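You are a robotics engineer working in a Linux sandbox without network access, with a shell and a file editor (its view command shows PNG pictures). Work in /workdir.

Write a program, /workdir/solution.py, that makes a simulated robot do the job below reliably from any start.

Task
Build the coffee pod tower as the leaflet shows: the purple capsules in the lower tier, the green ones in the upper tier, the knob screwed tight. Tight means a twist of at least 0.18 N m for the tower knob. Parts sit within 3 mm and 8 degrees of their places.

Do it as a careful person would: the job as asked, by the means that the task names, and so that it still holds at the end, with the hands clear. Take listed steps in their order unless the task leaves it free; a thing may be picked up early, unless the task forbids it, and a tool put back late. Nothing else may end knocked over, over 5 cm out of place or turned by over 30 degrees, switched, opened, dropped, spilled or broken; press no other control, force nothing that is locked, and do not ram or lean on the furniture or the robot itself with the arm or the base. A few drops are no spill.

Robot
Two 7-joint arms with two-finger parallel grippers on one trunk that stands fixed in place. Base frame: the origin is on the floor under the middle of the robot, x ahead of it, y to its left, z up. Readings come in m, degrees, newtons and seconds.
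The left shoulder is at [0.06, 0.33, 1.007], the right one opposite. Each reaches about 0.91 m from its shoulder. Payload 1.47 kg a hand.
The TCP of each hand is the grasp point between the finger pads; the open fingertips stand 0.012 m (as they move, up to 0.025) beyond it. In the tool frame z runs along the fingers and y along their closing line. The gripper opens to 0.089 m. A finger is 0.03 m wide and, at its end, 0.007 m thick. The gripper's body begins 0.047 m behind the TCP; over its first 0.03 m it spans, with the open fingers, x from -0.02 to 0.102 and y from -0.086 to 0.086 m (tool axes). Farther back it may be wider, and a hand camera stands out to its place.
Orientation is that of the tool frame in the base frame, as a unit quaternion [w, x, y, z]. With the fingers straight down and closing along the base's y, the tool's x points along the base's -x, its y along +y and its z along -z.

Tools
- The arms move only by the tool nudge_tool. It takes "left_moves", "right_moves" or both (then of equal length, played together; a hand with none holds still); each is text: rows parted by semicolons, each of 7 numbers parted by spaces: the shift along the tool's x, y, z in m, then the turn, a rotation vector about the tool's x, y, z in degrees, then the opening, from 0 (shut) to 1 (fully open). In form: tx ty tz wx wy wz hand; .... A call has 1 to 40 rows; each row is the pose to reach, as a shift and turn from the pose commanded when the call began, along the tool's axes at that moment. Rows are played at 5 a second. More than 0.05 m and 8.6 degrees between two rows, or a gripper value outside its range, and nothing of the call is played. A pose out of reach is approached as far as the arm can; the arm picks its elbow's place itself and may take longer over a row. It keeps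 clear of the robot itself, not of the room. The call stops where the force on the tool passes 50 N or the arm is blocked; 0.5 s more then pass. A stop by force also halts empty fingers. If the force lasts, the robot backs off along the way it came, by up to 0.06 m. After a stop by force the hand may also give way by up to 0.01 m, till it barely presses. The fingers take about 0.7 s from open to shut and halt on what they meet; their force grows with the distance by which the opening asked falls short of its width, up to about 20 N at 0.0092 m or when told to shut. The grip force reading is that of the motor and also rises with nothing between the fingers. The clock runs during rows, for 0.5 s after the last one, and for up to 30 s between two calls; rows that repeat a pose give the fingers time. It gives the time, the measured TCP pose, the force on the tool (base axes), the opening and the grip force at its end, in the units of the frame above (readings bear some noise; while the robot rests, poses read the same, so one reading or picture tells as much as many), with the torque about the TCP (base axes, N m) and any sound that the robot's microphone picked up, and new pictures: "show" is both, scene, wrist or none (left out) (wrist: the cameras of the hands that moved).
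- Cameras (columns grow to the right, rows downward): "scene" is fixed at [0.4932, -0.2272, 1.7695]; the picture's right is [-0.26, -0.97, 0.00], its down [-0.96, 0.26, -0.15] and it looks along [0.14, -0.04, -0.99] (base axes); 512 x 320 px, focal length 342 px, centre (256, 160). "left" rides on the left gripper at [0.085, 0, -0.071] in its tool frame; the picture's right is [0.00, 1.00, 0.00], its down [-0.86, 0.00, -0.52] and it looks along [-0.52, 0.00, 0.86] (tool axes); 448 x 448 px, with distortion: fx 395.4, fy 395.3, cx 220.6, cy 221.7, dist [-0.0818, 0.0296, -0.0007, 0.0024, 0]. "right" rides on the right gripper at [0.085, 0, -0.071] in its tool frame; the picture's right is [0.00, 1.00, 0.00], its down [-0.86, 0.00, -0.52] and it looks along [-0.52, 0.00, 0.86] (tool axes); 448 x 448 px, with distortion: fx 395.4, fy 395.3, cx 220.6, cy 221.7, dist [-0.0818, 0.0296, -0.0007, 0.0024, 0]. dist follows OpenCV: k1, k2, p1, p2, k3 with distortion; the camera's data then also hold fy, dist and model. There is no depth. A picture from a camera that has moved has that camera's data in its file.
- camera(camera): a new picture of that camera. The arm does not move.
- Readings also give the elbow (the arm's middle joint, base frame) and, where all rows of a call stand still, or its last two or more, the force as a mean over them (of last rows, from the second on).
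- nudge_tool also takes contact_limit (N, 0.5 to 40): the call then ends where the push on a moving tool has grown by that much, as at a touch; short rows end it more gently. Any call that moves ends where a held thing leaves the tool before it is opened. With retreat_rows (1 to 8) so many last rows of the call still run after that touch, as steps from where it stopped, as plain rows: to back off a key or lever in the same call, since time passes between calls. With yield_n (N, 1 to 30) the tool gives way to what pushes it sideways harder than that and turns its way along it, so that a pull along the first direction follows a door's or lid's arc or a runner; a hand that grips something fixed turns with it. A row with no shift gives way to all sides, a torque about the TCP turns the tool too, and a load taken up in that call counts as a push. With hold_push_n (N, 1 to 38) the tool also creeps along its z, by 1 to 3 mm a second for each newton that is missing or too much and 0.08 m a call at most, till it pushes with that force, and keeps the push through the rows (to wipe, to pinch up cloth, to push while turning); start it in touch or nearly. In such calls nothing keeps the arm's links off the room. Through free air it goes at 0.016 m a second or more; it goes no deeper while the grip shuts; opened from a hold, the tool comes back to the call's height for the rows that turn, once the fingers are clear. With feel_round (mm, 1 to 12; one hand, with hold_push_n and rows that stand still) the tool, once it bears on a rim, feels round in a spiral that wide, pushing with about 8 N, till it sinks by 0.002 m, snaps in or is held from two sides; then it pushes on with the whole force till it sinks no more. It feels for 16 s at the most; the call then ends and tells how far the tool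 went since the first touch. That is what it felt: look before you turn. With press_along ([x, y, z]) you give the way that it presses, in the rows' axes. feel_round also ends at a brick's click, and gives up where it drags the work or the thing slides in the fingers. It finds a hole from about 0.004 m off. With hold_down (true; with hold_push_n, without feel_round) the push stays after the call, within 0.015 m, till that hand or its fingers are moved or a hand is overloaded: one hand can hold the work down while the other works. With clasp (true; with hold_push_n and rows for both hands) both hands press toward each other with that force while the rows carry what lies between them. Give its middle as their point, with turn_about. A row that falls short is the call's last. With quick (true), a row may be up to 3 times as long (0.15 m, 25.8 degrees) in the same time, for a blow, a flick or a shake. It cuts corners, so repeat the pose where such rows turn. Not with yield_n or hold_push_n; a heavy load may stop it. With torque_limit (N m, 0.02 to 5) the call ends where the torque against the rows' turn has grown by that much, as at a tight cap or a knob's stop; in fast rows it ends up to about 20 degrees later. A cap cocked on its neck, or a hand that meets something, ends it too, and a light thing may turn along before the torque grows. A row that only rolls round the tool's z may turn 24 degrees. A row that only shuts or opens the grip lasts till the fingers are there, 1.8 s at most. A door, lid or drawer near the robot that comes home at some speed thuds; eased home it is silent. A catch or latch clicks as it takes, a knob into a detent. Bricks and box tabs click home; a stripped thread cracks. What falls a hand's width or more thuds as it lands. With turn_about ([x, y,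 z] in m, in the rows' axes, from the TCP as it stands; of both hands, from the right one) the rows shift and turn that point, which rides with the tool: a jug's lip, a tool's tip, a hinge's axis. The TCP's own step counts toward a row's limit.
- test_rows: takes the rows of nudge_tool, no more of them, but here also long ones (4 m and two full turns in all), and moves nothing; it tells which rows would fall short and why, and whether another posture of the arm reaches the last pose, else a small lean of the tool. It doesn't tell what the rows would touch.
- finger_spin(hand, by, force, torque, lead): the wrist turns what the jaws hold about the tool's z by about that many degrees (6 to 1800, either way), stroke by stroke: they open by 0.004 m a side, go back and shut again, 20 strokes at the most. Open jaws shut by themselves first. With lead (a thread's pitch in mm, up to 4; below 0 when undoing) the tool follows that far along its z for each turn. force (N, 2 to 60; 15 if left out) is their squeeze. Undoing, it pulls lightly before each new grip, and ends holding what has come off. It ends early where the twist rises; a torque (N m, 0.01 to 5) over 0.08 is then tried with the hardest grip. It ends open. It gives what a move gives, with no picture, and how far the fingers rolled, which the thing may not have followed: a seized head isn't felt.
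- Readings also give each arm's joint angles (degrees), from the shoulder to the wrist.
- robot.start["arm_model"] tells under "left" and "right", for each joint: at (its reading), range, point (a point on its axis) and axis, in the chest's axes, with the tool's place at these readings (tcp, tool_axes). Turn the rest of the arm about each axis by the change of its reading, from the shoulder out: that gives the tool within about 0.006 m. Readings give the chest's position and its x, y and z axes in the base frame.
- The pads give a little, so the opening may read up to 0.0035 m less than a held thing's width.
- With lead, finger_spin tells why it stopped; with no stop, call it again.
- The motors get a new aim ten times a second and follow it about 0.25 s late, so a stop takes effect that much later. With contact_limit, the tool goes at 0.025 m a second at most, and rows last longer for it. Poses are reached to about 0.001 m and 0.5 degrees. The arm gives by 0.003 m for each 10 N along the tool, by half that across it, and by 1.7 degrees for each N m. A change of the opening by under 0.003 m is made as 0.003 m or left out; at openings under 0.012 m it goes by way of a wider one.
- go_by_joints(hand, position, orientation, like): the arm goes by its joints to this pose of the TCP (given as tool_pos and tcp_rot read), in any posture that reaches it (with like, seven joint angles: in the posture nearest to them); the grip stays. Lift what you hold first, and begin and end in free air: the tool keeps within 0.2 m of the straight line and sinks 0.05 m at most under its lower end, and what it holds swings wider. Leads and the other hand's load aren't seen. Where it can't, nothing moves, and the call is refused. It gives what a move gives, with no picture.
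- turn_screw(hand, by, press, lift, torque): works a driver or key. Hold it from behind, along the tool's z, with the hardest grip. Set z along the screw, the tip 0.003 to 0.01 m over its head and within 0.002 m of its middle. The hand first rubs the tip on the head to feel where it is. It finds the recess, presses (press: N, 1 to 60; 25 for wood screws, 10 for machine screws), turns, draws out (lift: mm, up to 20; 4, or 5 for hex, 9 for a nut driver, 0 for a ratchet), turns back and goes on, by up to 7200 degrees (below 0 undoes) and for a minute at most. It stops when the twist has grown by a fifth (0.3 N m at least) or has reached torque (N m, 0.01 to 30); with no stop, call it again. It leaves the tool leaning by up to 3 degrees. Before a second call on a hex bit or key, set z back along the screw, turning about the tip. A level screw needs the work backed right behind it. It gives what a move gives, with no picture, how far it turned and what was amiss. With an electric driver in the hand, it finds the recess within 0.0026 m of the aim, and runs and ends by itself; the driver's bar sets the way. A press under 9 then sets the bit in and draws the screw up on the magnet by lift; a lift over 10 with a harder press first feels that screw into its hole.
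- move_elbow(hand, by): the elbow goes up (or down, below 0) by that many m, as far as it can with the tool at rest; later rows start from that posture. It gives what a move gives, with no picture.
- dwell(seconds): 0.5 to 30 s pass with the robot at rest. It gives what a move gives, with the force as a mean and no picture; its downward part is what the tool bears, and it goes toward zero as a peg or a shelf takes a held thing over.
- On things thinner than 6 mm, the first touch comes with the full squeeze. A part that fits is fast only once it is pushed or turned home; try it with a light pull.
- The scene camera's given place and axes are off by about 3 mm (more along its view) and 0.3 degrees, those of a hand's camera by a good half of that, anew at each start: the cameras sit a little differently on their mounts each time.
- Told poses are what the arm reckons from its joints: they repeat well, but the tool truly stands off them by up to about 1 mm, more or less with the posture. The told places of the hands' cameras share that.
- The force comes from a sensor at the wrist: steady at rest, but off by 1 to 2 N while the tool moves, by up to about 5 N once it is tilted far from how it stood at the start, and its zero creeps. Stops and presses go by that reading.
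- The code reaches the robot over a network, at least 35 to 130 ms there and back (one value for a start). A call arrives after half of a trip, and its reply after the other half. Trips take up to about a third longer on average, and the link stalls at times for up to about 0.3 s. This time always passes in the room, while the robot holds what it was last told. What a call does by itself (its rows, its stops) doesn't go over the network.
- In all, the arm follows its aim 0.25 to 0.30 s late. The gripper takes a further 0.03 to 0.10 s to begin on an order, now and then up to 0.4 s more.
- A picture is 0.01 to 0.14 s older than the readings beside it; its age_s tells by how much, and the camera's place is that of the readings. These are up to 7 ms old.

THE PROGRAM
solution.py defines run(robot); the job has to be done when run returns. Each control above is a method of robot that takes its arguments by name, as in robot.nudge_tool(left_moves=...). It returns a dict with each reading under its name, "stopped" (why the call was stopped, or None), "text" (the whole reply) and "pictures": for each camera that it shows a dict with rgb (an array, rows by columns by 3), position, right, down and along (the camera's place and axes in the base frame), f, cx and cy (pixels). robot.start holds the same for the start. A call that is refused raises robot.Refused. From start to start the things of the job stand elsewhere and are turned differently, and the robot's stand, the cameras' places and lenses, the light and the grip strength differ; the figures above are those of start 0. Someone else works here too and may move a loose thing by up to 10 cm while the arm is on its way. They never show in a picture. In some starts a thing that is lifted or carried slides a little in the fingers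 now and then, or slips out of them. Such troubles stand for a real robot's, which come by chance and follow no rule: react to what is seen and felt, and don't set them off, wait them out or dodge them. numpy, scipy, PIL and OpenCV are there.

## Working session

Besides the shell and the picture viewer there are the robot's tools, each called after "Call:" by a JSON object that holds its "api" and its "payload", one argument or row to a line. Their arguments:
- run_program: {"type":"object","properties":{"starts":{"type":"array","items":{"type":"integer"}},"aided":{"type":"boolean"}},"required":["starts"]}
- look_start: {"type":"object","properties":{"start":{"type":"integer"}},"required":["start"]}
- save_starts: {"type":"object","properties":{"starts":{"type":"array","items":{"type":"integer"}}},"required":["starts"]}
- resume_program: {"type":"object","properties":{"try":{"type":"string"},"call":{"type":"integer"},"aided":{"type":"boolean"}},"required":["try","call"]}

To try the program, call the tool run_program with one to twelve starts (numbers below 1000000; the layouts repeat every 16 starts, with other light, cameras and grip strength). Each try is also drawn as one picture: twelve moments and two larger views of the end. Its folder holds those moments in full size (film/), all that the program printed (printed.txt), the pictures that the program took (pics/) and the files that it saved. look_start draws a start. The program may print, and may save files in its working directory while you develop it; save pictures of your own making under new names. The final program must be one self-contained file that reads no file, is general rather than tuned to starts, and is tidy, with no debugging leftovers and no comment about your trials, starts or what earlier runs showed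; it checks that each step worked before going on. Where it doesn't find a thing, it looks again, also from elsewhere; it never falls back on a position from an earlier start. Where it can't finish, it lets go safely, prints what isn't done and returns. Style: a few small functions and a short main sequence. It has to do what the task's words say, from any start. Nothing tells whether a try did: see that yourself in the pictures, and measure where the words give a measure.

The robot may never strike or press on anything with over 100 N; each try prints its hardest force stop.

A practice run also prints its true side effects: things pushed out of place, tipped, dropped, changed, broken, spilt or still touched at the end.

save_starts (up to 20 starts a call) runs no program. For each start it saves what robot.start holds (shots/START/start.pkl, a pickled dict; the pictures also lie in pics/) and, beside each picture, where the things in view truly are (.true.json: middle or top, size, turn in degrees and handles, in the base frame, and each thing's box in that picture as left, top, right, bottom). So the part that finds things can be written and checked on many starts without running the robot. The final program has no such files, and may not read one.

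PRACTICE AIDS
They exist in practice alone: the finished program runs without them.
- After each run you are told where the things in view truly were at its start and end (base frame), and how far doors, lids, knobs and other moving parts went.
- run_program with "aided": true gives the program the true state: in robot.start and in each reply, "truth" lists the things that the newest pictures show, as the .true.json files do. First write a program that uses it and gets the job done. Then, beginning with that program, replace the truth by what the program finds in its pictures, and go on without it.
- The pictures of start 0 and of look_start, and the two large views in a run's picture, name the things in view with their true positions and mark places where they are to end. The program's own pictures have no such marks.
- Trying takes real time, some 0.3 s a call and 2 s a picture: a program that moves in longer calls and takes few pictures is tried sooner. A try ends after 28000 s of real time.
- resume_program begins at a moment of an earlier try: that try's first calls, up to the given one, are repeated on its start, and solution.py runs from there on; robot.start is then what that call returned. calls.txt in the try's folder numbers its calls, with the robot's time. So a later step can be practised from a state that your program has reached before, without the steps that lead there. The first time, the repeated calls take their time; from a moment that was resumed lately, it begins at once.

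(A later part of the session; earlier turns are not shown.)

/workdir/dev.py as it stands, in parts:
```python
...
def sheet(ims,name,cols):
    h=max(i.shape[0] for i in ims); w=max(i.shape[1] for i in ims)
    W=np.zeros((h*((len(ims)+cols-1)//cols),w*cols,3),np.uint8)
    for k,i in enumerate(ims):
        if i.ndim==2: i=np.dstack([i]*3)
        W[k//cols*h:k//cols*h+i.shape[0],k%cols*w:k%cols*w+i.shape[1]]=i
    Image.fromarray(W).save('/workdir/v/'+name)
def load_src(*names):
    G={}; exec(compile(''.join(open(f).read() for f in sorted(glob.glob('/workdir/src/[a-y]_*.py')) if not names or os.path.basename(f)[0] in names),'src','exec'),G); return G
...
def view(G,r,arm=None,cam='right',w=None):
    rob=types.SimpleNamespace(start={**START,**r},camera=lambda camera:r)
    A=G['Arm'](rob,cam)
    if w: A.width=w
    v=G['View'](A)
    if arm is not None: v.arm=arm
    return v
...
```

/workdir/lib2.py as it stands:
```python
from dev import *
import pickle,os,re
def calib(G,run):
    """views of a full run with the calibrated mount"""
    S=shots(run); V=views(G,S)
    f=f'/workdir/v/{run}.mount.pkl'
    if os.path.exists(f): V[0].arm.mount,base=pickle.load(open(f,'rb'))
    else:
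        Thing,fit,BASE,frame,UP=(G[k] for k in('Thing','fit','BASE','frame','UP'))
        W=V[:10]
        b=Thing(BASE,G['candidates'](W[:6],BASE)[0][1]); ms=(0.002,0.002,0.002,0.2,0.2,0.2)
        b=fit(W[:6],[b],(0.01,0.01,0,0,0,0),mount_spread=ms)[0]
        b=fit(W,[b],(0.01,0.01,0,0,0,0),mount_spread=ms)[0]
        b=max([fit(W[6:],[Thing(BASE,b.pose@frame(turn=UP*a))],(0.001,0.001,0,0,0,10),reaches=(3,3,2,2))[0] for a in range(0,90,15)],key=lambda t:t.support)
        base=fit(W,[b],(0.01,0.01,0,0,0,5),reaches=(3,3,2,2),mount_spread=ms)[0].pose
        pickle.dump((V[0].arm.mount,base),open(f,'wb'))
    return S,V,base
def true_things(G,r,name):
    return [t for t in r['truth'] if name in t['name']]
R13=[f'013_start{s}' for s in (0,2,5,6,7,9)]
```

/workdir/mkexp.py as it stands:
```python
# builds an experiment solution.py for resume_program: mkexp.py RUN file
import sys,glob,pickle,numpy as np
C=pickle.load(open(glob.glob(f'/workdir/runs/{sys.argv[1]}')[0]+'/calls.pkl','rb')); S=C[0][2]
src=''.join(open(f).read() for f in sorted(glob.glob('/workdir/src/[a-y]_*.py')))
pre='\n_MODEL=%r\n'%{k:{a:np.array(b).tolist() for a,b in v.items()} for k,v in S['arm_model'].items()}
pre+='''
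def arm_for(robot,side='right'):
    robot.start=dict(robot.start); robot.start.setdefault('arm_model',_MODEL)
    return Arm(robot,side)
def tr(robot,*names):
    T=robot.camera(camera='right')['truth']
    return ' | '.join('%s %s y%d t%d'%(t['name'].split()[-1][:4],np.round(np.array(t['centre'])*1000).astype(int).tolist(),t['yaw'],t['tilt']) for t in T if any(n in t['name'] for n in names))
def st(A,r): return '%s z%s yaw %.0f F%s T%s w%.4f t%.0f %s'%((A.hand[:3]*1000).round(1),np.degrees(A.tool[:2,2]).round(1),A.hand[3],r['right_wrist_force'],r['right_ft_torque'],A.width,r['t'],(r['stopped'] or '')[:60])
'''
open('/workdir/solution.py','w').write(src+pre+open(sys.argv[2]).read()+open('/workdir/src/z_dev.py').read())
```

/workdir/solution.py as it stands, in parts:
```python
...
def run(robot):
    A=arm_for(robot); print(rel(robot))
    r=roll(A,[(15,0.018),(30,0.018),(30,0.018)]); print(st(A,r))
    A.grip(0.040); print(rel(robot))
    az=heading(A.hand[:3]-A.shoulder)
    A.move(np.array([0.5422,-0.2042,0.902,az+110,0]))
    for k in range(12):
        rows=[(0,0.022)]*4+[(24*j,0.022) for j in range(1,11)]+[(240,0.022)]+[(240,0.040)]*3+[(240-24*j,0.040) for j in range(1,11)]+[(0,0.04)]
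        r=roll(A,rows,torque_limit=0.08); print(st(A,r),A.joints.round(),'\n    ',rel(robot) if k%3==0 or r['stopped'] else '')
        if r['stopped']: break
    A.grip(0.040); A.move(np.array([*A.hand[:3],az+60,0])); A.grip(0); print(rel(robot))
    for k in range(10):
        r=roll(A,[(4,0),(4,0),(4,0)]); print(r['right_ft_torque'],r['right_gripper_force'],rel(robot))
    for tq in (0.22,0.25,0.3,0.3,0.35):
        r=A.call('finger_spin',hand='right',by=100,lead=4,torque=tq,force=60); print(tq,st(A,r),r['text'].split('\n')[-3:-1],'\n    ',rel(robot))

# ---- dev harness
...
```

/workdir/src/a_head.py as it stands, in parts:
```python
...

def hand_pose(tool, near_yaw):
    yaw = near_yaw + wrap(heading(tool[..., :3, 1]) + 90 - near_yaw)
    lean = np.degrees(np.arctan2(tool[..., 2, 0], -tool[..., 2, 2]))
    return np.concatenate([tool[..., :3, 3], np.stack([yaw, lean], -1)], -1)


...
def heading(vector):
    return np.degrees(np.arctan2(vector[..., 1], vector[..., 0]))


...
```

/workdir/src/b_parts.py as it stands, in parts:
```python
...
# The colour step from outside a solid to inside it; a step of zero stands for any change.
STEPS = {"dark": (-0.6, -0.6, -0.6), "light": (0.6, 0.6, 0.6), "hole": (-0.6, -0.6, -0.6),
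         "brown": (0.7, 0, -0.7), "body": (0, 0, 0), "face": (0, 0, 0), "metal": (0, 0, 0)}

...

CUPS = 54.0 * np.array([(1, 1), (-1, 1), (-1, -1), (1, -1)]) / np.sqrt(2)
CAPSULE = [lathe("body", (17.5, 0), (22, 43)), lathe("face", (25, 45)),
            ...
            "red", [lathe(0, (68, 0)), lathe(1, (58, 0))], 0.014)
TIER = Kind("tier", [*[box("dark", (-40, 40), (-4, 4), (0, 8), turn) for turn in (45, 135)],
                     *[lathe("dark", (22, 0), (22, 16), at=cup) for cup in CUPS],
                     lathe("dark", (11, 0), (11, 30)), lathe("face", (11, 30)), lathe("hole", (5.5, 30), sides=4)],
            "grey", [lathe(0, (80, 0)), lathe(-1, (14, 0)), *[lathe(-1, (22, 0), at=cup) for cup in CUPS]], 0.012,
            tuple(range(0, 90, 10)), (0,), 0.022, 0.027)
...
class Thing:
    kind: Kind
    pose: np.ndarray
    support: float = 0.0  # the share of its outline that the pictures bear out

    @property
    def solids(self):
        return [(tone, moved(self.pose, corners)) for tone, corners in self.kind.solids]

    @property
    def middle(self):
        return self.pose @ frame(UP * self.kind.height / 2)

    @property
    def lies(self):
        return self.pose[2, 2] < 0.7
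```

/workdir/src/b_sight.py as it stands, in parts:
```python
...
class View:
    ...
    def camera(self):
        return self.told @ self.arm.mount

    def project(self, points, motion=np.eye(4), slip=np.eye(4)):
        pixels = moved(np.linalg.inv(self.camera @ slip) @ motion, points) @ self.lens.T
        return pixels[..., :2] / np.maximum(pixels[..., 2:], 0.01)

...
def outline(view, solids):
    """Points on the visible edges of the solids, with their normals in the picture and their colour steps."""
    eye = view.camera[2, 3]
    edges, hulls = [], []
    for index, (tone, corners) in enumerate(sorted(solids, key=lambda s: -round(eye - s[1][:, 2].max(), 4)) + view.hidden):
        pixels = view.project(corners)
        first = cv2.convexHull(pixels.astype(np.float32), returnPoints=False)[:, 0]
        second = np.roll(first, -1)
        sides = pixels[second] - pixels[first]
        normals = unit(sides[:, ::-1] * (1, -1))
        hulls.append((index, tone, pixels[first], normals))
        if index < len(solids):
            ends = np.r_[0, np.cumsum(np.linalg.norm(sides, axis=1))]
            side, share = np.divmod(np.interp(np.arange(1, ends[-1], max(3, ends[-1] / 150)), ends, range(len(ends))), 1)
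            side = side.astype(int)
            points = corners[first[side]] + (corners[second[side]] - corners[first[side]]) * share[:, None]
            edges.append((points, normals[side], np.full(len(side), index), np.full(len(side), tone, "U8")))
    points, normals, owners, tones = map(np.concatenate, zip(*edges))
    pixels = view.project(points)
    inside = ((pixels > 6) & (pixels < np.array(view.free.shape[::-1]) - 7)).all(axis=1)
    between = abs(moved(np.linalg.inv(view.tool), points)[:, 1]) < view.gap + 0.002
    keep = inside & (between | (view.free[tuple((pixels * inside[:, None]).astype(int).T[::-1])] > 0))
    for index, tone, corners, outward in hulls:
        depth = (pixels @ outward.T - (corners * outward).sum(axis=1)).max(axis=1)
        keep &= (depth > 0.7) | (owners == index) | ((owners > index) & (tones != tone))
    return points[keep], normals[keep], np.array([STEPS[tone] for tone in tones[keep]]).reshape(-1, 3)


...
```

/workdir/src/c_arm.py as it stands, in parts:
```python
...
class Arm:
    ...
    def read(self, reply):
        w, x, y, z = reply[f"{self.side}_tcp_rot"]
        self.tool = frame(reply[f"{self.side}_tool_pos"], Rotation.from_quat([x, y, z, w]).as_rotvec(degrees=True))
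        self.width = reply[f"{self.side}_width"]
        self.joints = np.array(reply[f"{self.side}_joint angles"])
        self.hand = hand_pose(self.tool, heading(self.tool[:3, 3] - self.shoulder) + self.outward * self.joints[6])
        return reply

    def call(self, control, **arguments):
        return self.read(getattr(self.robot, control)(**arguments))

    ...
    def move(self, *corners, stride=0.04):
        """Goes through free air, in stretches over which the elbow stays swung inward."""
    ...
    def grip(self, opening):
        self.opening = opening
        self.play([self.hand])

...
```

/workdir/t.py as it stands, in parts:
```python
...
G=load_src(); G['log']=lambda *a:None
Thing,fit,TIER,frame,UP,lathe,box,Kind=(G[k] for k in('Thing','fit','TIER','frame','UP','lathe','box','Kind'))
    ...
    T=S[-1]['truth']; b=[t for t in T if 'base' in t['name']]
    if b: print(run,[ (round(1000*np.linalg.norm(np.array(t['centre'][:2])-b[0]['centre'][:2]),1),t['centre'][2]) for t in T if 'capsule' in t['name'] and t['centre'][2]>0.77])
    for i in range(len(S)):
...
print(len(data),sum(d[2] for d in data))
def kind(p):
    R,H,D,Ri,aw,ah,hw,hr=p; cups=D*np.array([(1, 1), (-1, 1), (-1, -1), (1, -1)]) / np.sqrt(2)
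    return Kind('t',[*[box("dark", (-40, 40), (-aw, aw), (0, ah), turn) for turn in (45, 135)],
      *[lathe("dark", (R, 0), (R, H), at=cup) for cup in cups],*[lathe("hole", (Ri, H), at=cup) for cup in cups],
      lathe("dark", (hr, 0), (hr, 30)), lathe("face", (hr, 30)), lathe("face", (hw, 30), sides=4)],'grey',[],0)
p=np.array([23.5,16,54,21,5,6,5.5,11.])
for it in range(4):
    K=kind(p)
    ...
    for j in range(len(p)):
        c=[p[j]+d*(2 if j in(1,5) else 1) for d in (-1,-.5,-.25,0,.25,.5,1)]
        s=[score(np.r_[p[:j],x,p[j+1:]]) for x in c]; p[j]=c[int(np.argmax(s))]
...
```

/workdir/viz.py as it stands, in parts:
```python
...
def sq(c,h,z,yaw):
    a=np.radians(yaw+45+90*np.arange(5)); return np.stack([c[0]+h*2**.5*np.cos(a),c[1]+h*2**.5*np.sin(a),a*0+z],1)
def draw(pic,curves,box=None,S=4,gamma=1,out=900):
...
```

View /workdir/v/a.png

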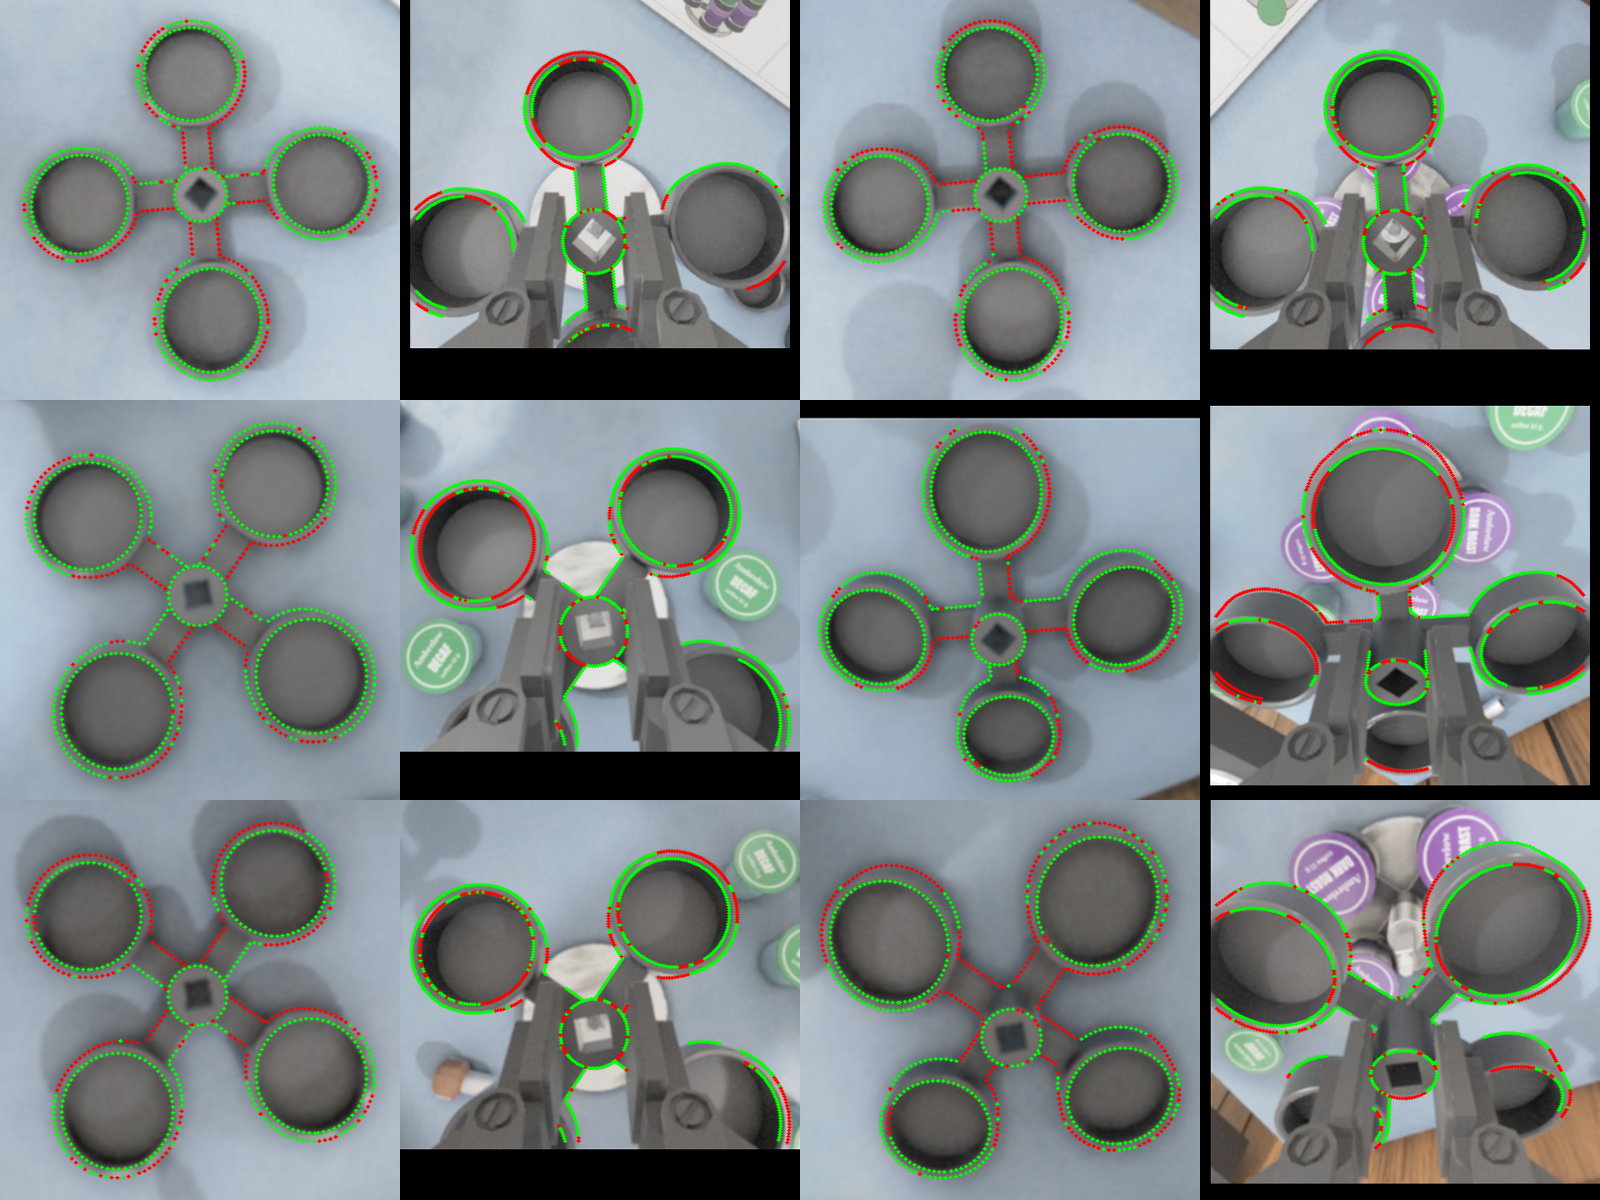

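```bash
cd /workdir && python3 - <<'E'
s=open('t.py').read()
a=s.index('def kind'); b=s.index('for it in')
s=s[:a]+'''G['STEPS']['rim']=(-.6,-.6,-.6); G['STEPS']['hole']=(0,0,0)
def kind(p):
    R,H,D,Ri,aw,ah,hw,hr,Rb=p; cups=D*np.array([(1, 1), (-1, 1), (-1, -1), (1, -1)]) / np.sqrt(2)
    return Kind('t',[*[box("dark", (-40, 40), (-aw, aw), (0, ah), turn) for turn in (45, 135)],
      *[lathe("dark", (Rb, 0), (R, H), at=cup) for cup in cups],*[lathe("rim", (Ri, H), at=cup) for cup in cups],
      lathe("dark", (hr, 0), (hr, 30)), lathe("face", (hr, 30)), lathe("hole", (hw, 30), sides=4)],'grey',[],0)
p=np.array([24,16,52.75,21,6,6,5.4,11.,23])
'''+s[b:].replace('(-1,-.5,-.25,0,.25,.5,1)','(-.8,-.4,-.2,-.1,0,.1,.2,.4,.8)').replace('range(4)','range(5)').replace("    if b: print","    if 0: print")
open('t.py','w').write(s.replace("    if b: print","    if 0: print"))
E
OMP_NUM_THREADS=1 python3 t.py
```

```text
23 11
[24.   16.   52.75 21.    6.    6.    5.4  11.   23.  ] [0.67 0.62 0.63 0.72 0.7  0.71 0.72 0.55 0.58 0.64 0.62 0.56 0.64 0.64 0.53 0.63 0.61 0.66 0.53 0.62 0.75 0.6  0.73]
  dz [ 0.4  0.2  0.3  0.9 -0.3  0.3  0.2 -0.1  0.3 -0.1 -0.1]
[24.1  16.   52.65 21.    5.9   6.2   5.4  10.9  23.4 ] [0.68 0.7  0.64 0.76 0.72 0.74 0.74 0.63 0.59 0.69 0.63 0.68 0.66 0.68 0.55 0.68 0.64 0.67 0.62 0.65 0.77 0.62 0.79]
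  dz [ 0.7  0.6  0.4  1.3 -0.6  0.3  0.3  0.2  0.4 -0.   0.5]
[24.2  16.   52.65 21.    5.8   6.    5.4  10.9  23.6 ] [0.7  0.81 0.65 0.78 0.73 0.74 0.75 0.65 0.6  0.69 0.65 0.68 0.66 0.73 0.55 0.69 0.65 0.68 0.62 0.65 0.76 0.63 0.78]
  dz [ 0.8  0.7  0.4  1.  -0.3  0.3  0.3  0.2  0.2 -0.1  0.4]
[24.2  16.   52.65 21.    5.9   5.6   5.4  10.8  23.6 ] [0.7  0.76 0.65 0.78 0.74 0.77 0.75 0.63 0.6  0.71 0.65 0.69 0.66 0.71 0.55 0.68 0.65 0.68 0.62 0.65 0.77 0.63 0.81]
  dz [ 0.6  0.7  0.5  1.2 -0.5  0.3  0.2  0.5  0.3 -0.1  0.5]
[24.2  16.   52.65 21.    5.9   5.8   5.3  10.8  23.6 ] [0.7  0.79 0.65 0.79 0.74 0.75 0.75 0.67 0.59 0.71 0.65 0.69 0.67 0.73 0.55 0.69 0.65 0.68 0.62 0.65 0.77 0.63 0.8 ]
  dz [ 0.6  0.5  0.4  1.2 -0.5  0.3  0.1  0.1  0.3 -0.   0.4]
[24.2  16.   52.65 21.    5.9   5.8   5.4  10.8  23.6 ]
```

View /workdir/v/a.png

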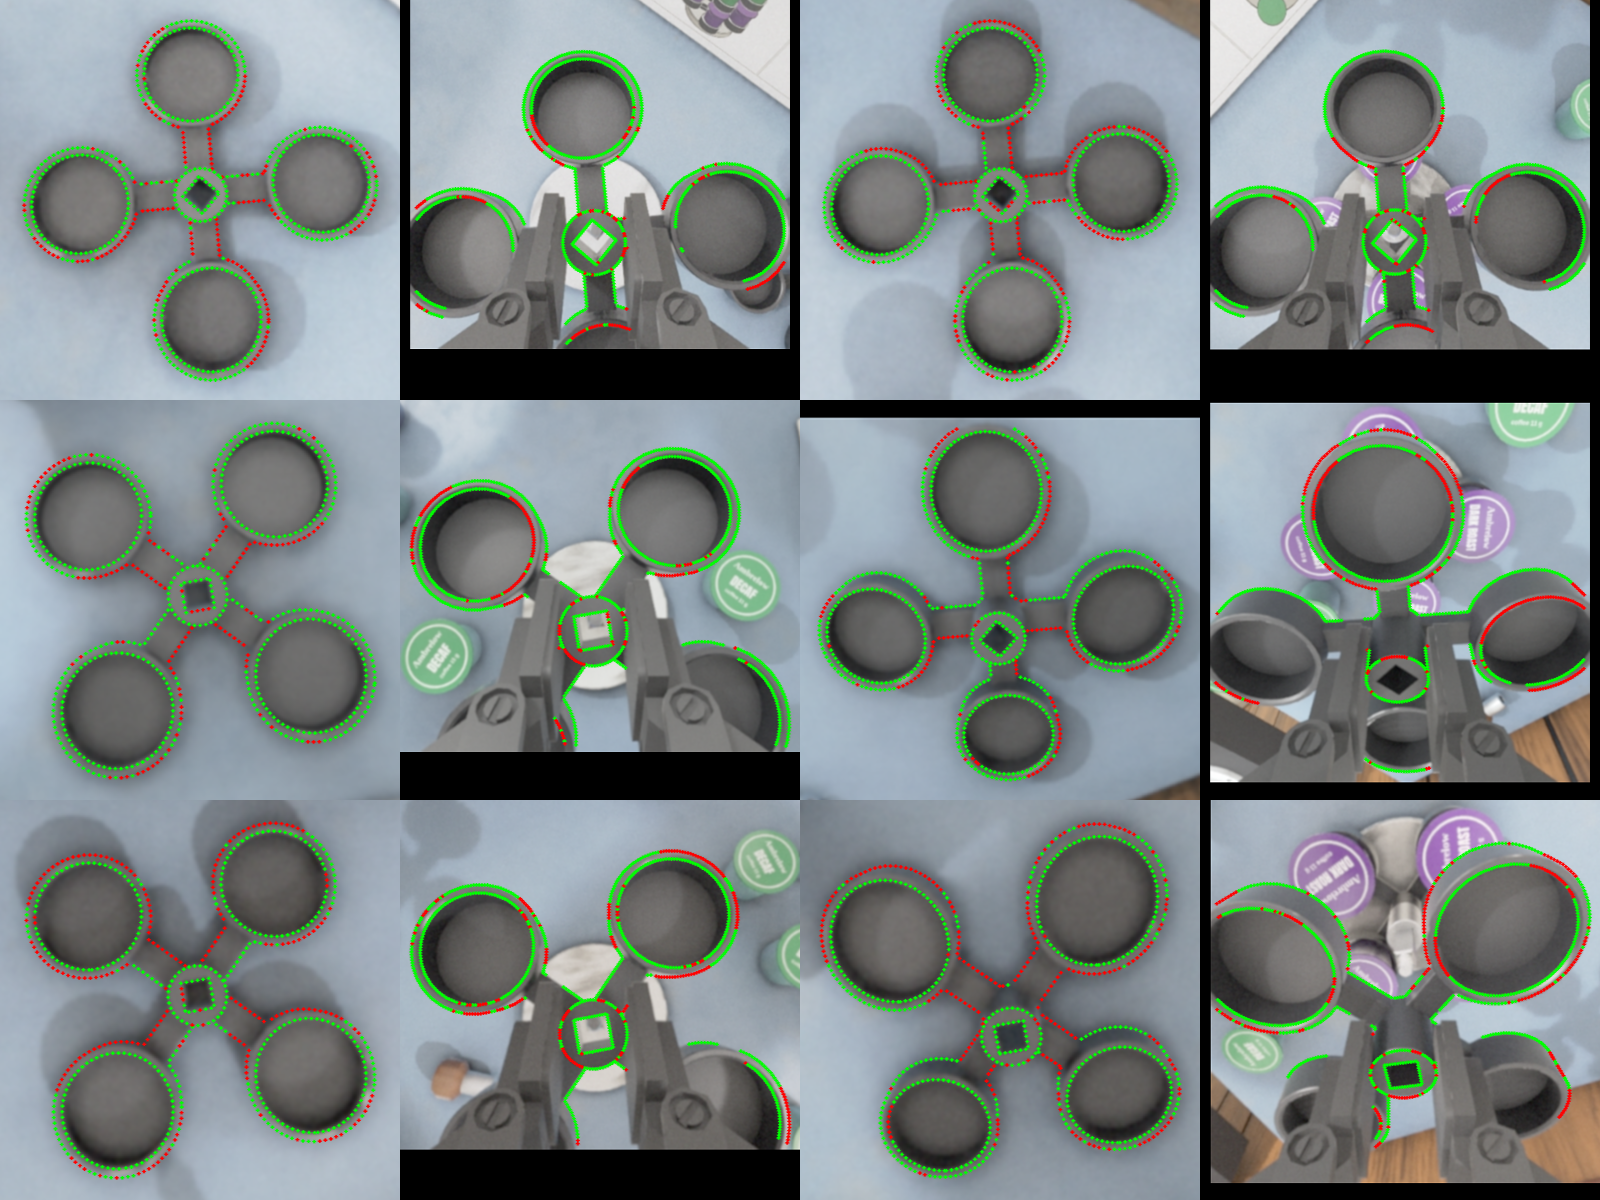

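```bash
cd /workdir && python3 - <<'E'
import re
s=open('src/b_parts.py').read()
s=s.replace('''"hole": (-0.6, -0.6, -0.6),
         "brown": (0.7, 0, -0.7), "body": (0, 0, 0), "face": (0, 0, 0), "metal": (0, 0, 0)}''','''"rim": (-0.6, -0.6, -0.6),
         "brown": (0.7, 0, -0.7), "body": (0, 0, 0), "face": (0, 0, 0), "hole": (0, 0, 0), "metal": (0, 0, 0)}''')
s=s.replace("CUPS = 54.0","CUPS = 52.7")
s=s.replace('''(-4, 4), (0, 8), turn)''','''(-6, 6), (0, 6), turn)''')
s=s.replace('''*[lathe("dark", (22, 0), (22, 16), at=cup) for cup in CUPS],''','''*[lathe("dark", (23.6, 0), (24.2, 16), at=cup) for cup in CUPS],
                     *[lathe("rim", (21, 16), at=cup) for cup in CUPS],''')
s=s.replace('''lathe("dark", (11, 0), (11, 30)), lathe("face", (11, 30)), lathe("hole", (5.5, 30), sides=4)''','''lathe("dark", (11, 0), (11, 30)), lathe("face", (10.8, 30)), lathe("hole", (5.4, 30), sides=4)''')
s=s.replace("*[lathe(-1, (22, 0), at=cup)","*[lathe(-1, (23, 0), at=cup)")
open('src/b_parts.py','w').write(s)
s=open('src/b_sight.py').read()
s=s.replace("    eye = view.camera[2, 3]\n","")
s=s.replace("key=lambda s: -round(eye - s[1][:, 2].max(), 4))","key=lambda s: round(s[1][:, 2].mean(), 6))")
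open('src/b_sight.py','w').write(s)
E
cat > t.py <<'E'
from lib2 import *
G=load_src(); G['log']=lambda *a:None
Thing,fit,KNOB,frame,UP=(G[k] for k in('Thing','fit','KNOB','frame','UP'))
ims=[]
for run in R13:
    S,V,base=calib(G,run)
    for i in range(10,len(S)):
        for t in true_things(G,S[i],'knob'):
            d=np.linalg.norm(t['centre']-V[i].tool[:3,3])
            if d<0.19 and np.linalg.norm((t['centre']-V[i].tool[:3,3])[:2])<0.04:
                print(len(ims),run,i,S[i]['call'],t['centre'],t['yaw'],t['tilt'],G['hand_pose'](V[i].tool,0))
                c=V[i].project(np.array([t['centre']]))[0]; h=45 if d>0.1 else 90; s=130/h
                im=cv2.warpAffine(S[i]['pictures']['right']['rgb'],np.array([[s,0,(h-c[0])*s],[0,s,(h-c[1])*s]]),(260,260),flags=cv2.INTER_CUBIC)
                im=(255*(im/255)**0.7).astype(np.uint8); cv2.putText(im,str(len(ims)),(3,20),0,0.7,(255,0,0),2); ims.append(im)
sheet(ims,'a.png',6)
E
OMP_NUM_THREADS=1 python3 t.py
```

```text
0 013_start0 43 214 [0.6, -0.358, 0.755] 150.0 90 [  0.6091  -0.3638   0.9396 -29.5405   9.9366]
1 013_start0 44 227 [0.547, -0.206, 0.755] 21.0 90 [  0.5543  -0.2252   0.9401 -69.2475 -29.7233]
2 013_start0 45 235 [0.54, -0.184, 0.919] 90.0 1 [  0.5375  -0.1688   0.9402 -79.9927  60.2759]
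3 013_start0 53 277 [0.517, -0.128, 0.761] -51.0 180 [  0.517   -0.1206   0.9398  93.1275 -30.1001]
4 013_start0 60 308 [0.517, -0.128, 0.761] -51.0 180 [  0.5173  -0.1201   0.9402  93.3781 -30.0126]
5 013_start2 43 216 [0.47, -0.445, 0.755] 6.0 90 [   0.4681   -0.4445    0.9399 -167.8868   49.5978]
6 013_start2 50 243 [0.47, -0.445, 0.755] 6.0 90 [   0.4684   -0.4433    0.9402 -167.9925   50.2152]
7 013_start2 57 270 [0.47, -0.445, 0.755] 6.0 90 [   0.4677   -0.4434    0.9394 -167.6236   50.2597]
8 013_start5 28 157 [0.654, -0.197, 0.755] 144.0 90 [  0.6646  -0.2061   0.94   -35.8912   0.1444]
9 013_start5 44 241 [0.476, -0.347, 0.755] 94.0 90 [  0.4969  -0.3454   0.9401   3.9426 -30.3973]
10 013_start5 45 255 [0.43, -0.02, 0.919] 127.0 0 [  0.4165  -0.0092   0.9399 -40.0445  59.9477]
11 013_start5 46 265 [0.428, -0.017, 0.761] 130.0 0 [  0.4305  -0.0198   0.9401 -39.9859  -0.1468]
12 013_start5 47 271 [0.54, -0.202, 0.911] 134.0 0 [  0.542   -0.2032   0.94   -35.058    0.3568]
13 013_start7 57 279 [0.631, -0.539, 0.755] -23.0 90 [  0.6345  -0.5289   0.9397  77.1328 -29.9528]
14 013_start7 58 300 [0.43, -0.164, 0.755] -134.0 90 [  0.414   -0.1427   0.9407 -48.0119  60.0598]
15 013_start7 59 315 [0.459, -0.139, 0.914] -33.0 2 [  0.4723  -0.1441   0.9397 -19.854  -29.8481]
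16 013_start7 60 321 [0.452, -0.138, 0.761] -34.0 0 [  0.4597  -0.1398   0.94   -19.8102  -0.0197]
17 013_start7 61 327 [0.624, -0.289, 0.913] -29.0 0 [  0.6246  -0.2901   0.9403 -12.8576  -0.1267]
18 013_start7 62 339 [0.63, -0.286, 0.867] 58.0 0 [  0.6258  -0.2852   0.9405 -24.2375   0.0241]
19 013_start9 43 200 [0.506, -0.119, 0.755] -103.0 90 [  0.5122  -0.0971   0.939   77.0807 -35.0303]
20 013_start9 44 210 [0.538, -0.016, 0.918] -118.0 3 [ 0.5303 -0.0312  0.9396 59.8141 59.9287]
21 013_start9 45 219 [0.54, -0.016, 0.761] -117.0 0 [ 0.5401 -0.0158  0.9406 60.2575 -0.2141]
22 013_start9 46 225 [0.642, -0.183, 0.911] -121.0 0 [ 0.642  -0.1844  0.9398 57.8977  0.1003]
23 013_start9 47 248 [0.643, -0.18, 0.867] -176.0 0 [ 0.6426 -0.1816  0.9405 50.5681  0.5067]
```

View /workdir/v/a.png

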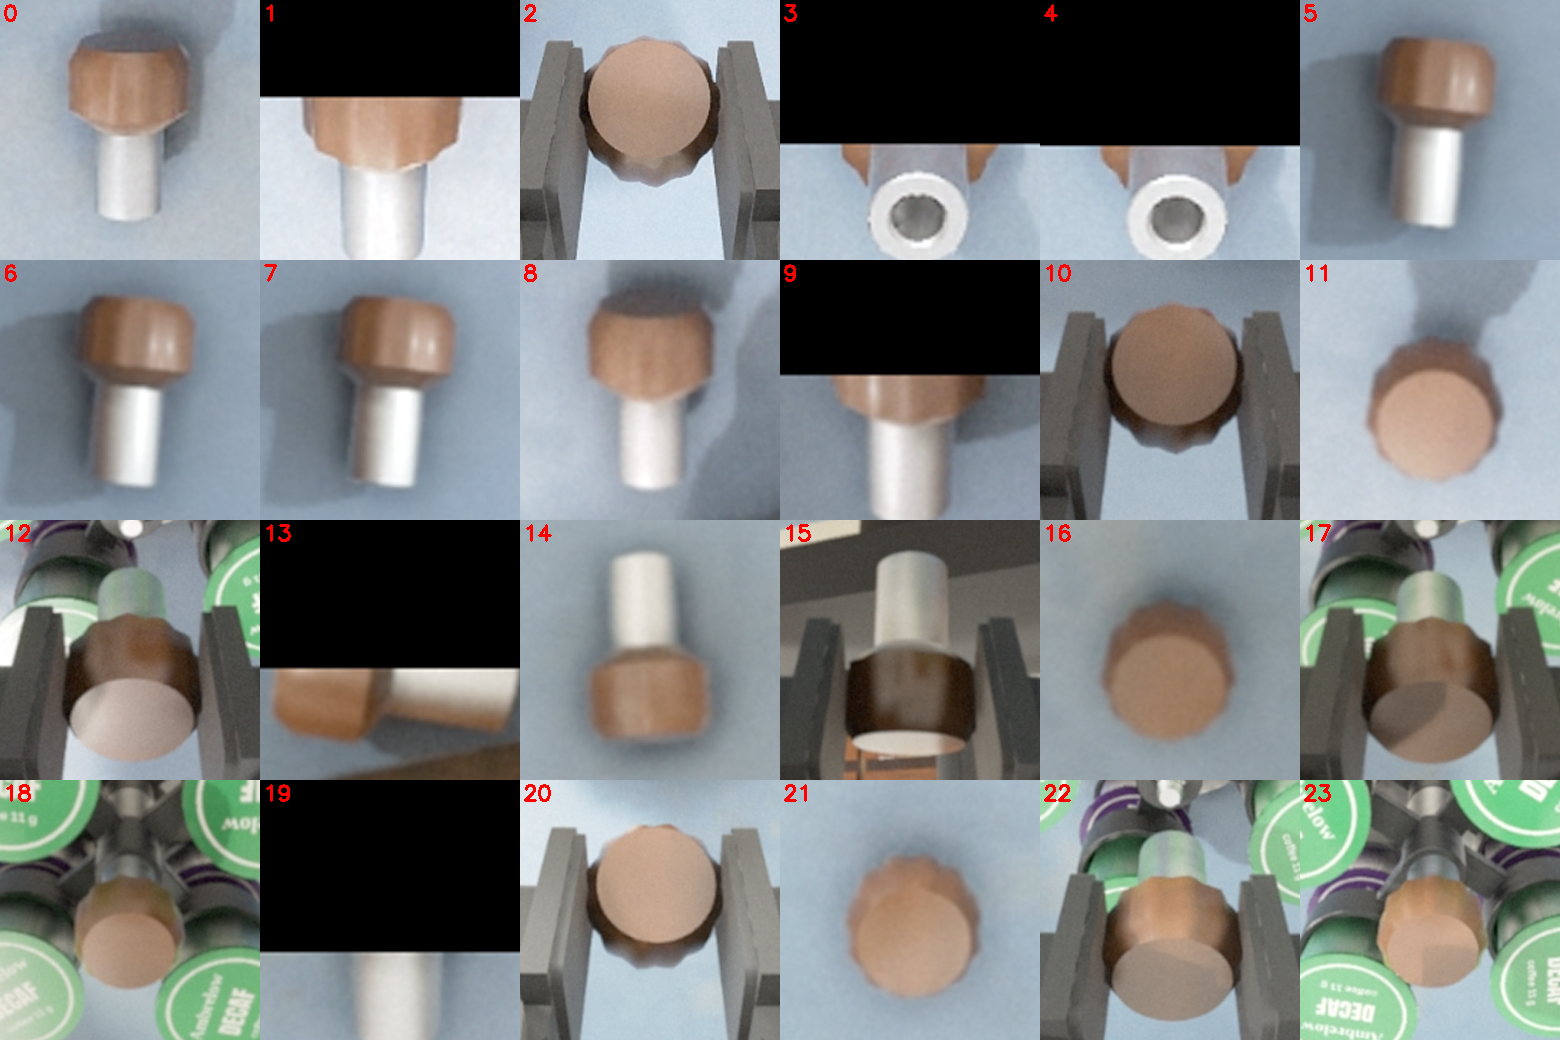

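```bash
cd /workdir && tail -62 runs/015_start5/calls.txt | cut -c1-150 | head -36; ls e*.py | tr '\n' ' '; grep -l hold_push e*.py; grep -n "finger_spin" e*.py | cut -c1-200
```

```text
269 459.7 s nudge_tool
270 462.9 s nudge_tool
271 462.9 s camera
272 464.2 s move_elbow
273 465.5 s nudge_tool
274 467.2 s nudge_tool
275 467.3 s camera
276 468.6 s nudge_tool
277 469.9 s nudge_tool
278 470.0 s camera
279 473.6 s nudge_tool
280 474.8 s move_elbow
281 477.4 s nudge_tool
282 486.1 s nudge_tool
283 486.1 s camera
284 495.2 s nudge_tool
285 503.6 s nudge_tool
286 511.2 s nudge_tool
287 511.3 s camera
288 519.0 s nudge_tool
289 527.0 s nudge_tool
290 534.2 s nudge_tool
291 534.3 s camera
292 542.0 s nudge_tool
293 550.0 s nudge_tool
294 552.0 s nudge_tool
295 552.0 s camera
296 553.4 s nudge_tool
297 554.5 s move_elbow
298 556.3 s nudge_tool
299 557.2 s nudge_tool
300 557.2 s camera
301 558.5 s nudge_tool
302 558.5 s camera
303 559.8 s nudge_tool
304 559.9 s camera
e1.py e2.py e3.py e4.py e5.py e6.py e7.py e8.py e9.py e3.py
e4.py
e7.py
e6.py:4:        r=A.take(robot.finger_spin(hand='right',by=720,lead=1.25,torque=0.25)); A.say('spin'); 
e8.py:7:        r=A.take(robot.finger_spin(hand='right',by=240,lead=3,torque=tq)); print(tq); A.say('spin'); rel(A)
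```

```bash
cd /workdir && cat > x1.py <<'E'
def rel(robot):
    T={t['name']:t for t in robot.camera(camera='right')['truth']}; b,k=T['pod tower base'],T['tower knob']
    return 'base %s y%d t%d knob z%.3f rel %d'%(b['centre'][:2],b['yaw'],b['tilt'],k['centre'][2],(k['yaw']-b['yaw'])%360)
def roll(A,rows,**k):
    return A.call('nudge_tool',right_moves='; '.join(f'0 0 0 0 0 {a} {w/0.089:.4f}' for a,w in rows),**k)
def run(robot):
    A=arm_for(robot); print(rel(robot))
    az=heading(A.hand[:3]-A.shoulder)
    A.grip(0.040); A.move(np.array([0.5405,-0.204,0.901,az+60,0])); A.grip(0); print(rel(robot))
    r=roll(A,[(0,0)]*5,hold_push_n=5); print('push',st(A,r))
    for k in range(5):
        r=roll(A,[(3,0),(6,0),(6,0),(6,0),(6,0)],hold_push_n=5); print(st(A,r),r['right_gripper_force'],'\n    ',rel(robot))
    for tq in (0.25,0.3,0.35):
        A.grip(0); r=roll(A,[(0,0)]*5,hold_push_n=6,hold_down=True); print('push',st(A,r))
        r=A.call('finger_spin',hand='right',by=30,torque=tq,force=60); print(tq,st(A,r),r['text'].split('\n')[-3:-1],'\n    ',rel(robot))
E
python3 mkexp.py 013_start5 x1.py
```

```text
(no output)
```

Call:
{"api": "resume_program", "payload": {
  "try": "015_start5",
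  "call": 294,
  "aided": true
}}

```text
start 5: the program crashed; ended at 571 s after 19 calls; force stops 0; side effects: tower knob is still touched; picture: runs/016_start5/film.png
truly, at the start (base frame, m): pod tower base middle [0.542, -0.203, 0.799], turned -103.0 degrees; pod tier middle [0.593, -0.007, 0.755], turned -117.0 degrees; purple coffee capsule middle [0.351, 0.033, 0.762], turned -90.0 degrees; purple coffee capsule middle [0.4, -0.38, 0.762], turned 99.0 degrees; purple coffee capsule middle [0.35, -0.093, 0.762], turned 87.0 degrees; purple coffee capsule middle [0.321, -0.405, 0.762], turned 96.0 degrees; pod tier middle [0.601, -0.379, 0.755], turned 104.0 degrees; green coffee capsule middle [0.433, -0.056, 0.762], turned 18.0 degrees; green coffee capsule middle [0.368, 0.133, 0.762], turned 73.0 degrees; green coffee capsule middle [0.374, -0.257, 0.762], turned 90.0 degrees; green coffee capsule middle [0.379, -0.178, 0.762], turned 117.0 degrees; spacer sleeve middle [0.319, -0.244, 0.756], turned -113.0 degrees; tower knob middle [0.654, -0.197, 0.755], turned 144.0 degrees; label middle [0.51, 0.165, 0.815], turned -90.0 degrees; label feeder middle [0.546, 0.165, 0.777], turned -90.0 degrees; mailer right inner wall middle [0.453, 0.282, 0.741], turned to 0.0 degrees (shut 90.0, open 0.0)
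truly, at the end (base frame, m): pod tower base middle [0.54, -0.205, 0.798], turned -147.0 degrees; pod tier middle [0.54, -0.205, 0.831], turned -149.0 degrees; purple coffee capsule middle [0.527, -0.256, 0.779], turned -76.0 degrees; purple coffee capsule middle [0.553, -0.153, 0.779], turned 145.0 degrees; purple coffee capsule middle [0.591, -0.218, 0.779], turned 29.0 degrees; purple coffee capsule middle [0.489, -0.192, 0.779], turned -115.0 degrees; pod tier middle [0.54, -0.205, 0.769], turned 32.0 degrees; green coffee capsule middle [0.527, -0.255, 0.841], turned -81.0 degrees; green coffee capsule middle [0.59, -0.218, 0.841], turned 91.0 degrees; green coffee capsule middle [0.489, -0.191, 0.841], turned 36.0 degrees; green coffee capsule middle [0.553, -0.154, 0.841], turned 92.0 degrees; spacer sleeve middle [0.541, -0.205, 0.8], turned -148.0 degrees; tower knob middle [0.54, -0.205, 0.867], turned 61.0 degrees; pod tower leaflet middle [0.826, -0.078, 0.873], turned -90.0 degrees; mailer right front ear middle [0.353, 0.365, 0.741], turned to -0.0 degrees (shut 90.0, open 0.0); mailer right outer wall middle [0.453, 0.357, 0.741], turned to 0.0 degrees (shut 90.0, open 0.0)
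truly, parts that move: mailer right inner wall turns from 90 (shut) to 0 (open) degrees: 0 at the start, 0 to 0 on the way, 0 at the end; mailer right front ear turns from 90 (shut) to 0 (open) degrees: -0 at the start, -0 to -0 on the way, -0 at the end; mailer right outer wall turns from 90 (shut) to 0 (open) degrees: 0 at the start, 0 to 0 on the way, 0 at the end; mailer front wall turns from 90 (shut) to 0 (open) degrees: 0 at the start, 0 to 0 on the way, 0 at the end
0.01, 0.09] w0.0297 t563  27.9 
     base [0.541, -0.204] y-146 t0 knob z0.867 rel 224
[ 540.5 -203.5  901.2] z[ 0.1 -0.1] yaw 56 F[-0.6, 1.3, 5.5] T[-0.01, -0.11, 0.15] w0.0297 t564  27.8 
     base [0.541, -0.204] y-146 t0 knob z0.867 rel 217
[ 540.5 -203.7  901.2] z[ 0.  -0.1] yaw 51 F[0.3, 1.2, 5.6] T[0.0, -0.11, 0.2] w0.0297 t566  28.2 
     base [0.54, -0.204] y-146 t0 knob z0.867 rel 212
[ 540.5 -203.9  901.2] z[0.1 0. ] yaw 45 F[-1.7, 0.6, 4.7] T[-0.04, -0.06, 0.26] w0.0297 t568  27.6 
     base [0.54, -0.205] y-147 t0 knob z0.867 rel 208
Traceback (most recent call last):
  File "solution.py", line 1019, in run
    try: _run(p)
         ~~~~^^^
  File "solution.py", line 992, in run
    A.grip(0); r=roll(A,[(0,0)]*5,hold_push_n=6,hold_down=True); print('push',st(A,r))
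                 ~~~~^^^^^^^^^^^^^^^^^^^^^^^^^^^^^^^^^^^^^^^^^^
  File "solution.py", line 983, in roll
    return A.call('nudge_tool',right_moves='; '.join(f'0 0 0 0 0 {a} {w/0.089:.4f}' for a,w in rows),**k)
           ~~~~~~^^^^^^^^^^^^^^^^^^^^^^^^^^^^^^^^^^^^^^^^^^^^^^^^^^^^^^^^^^^^^^^^^^^^^^^^^^^^^^^^^^^^^^^^
  File "solution.py", line 406, in call
    return self.read(getattr(self.robot, control)(**arguments))
                     ~~~~~~~~~~~~~~~~~~~~~~~~~~~~^^^^^^^^^^^^^
  File "solution.py", line 1011, in f
    opt = {a: (len(b.split(';')) if 'moves' in a else np.round(b, 3).tolist() if not isinstance(b, str) else b) for a, b in k.items()}
                                                      ~~~~~~~~^^^^^^
numpy._core._exceptions._UFuncOutputCastingError: Cannot cast ufunc 'multiply' output from dtype('float64') to dtype('bool') with casting rule 'same_kind'
```

```bash
cd /workdir && head -8 runs/016_start5/printed.txt | cut -c1-200; sed -i 's/if not isinstance(b, str) else b/if not isinstance(b, (str, bool)) else b/' src/z_dev.py && python3 - <<'E'
s=open('x1.py').read()
s=s[:s.index("    for k in range(5)")]+'''    for k in range(12):
        r=roll(A,[(4,0),(4,0),(4,0),(4,0),(4,0)],hold_push_n=5); print(st(A,r)[30:],r['right_gripper_force'],'\\n    ',rel(robot))
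    A.grip(0.04); print(st(A,roll(A,[(0,0.04)]*4)),rel(robot))
    for tq in (0.35,0.45):
        A.grip(0); r=roll(A,[(0,0)]*5,hold_push_n=6,hold_down=True); print('push',st(A,r))
        r=A.call('finger_spin',hand='right',by=30,torque=tq,force=60); print(tq,st(A,r),r['text'].split('\\n')[-3:-1],'\\n    ',rel(robot))
'''
open('x1.py','w').write(s)
E
python3 mkexp.py 013_start5 x1.py
```

```text
base [0.54, -0.204] y-146 t0 knob z0.867 rel 235
base [0.54, -0.204] y-146 t0 knob z0.867 rel 235
push [ 540.3 -203.5  901.3] z[ 0.2 -0. ] yaw 74 F[-0.3, 1.8, 5.4] T[-0.06, -0.06, -0.01] w0.0297 t560 
[ 540.4 -203.4  901.3] z[ 0.1 -0.2] yaw 68 F[-0.4, 1.5, 6.2] T[-0.05, -0.17, 0.05] w0.0297 t561  27.6 
     base [0.541, -0.204] y-146 t0 knob z0.867 rel 229
[ 540.4 -203.4  901.3] z[ 0.3 -0.2] yaw 63 F[0.6, 1.1, 5.5] T[0.0, 0.01, 0.09] w0.0297 t563  27.9 
     base [0.541, -0.204] y-146 t0 knob z0.867 rel 224
[ 540.5 -203.5  901.2] z[ 0.1 -0.1] yaw 56 F[-0.6, 1.3, 5.5] T[-0.01, -0.11, 0.15] w0.0297 t564  27.8 
```

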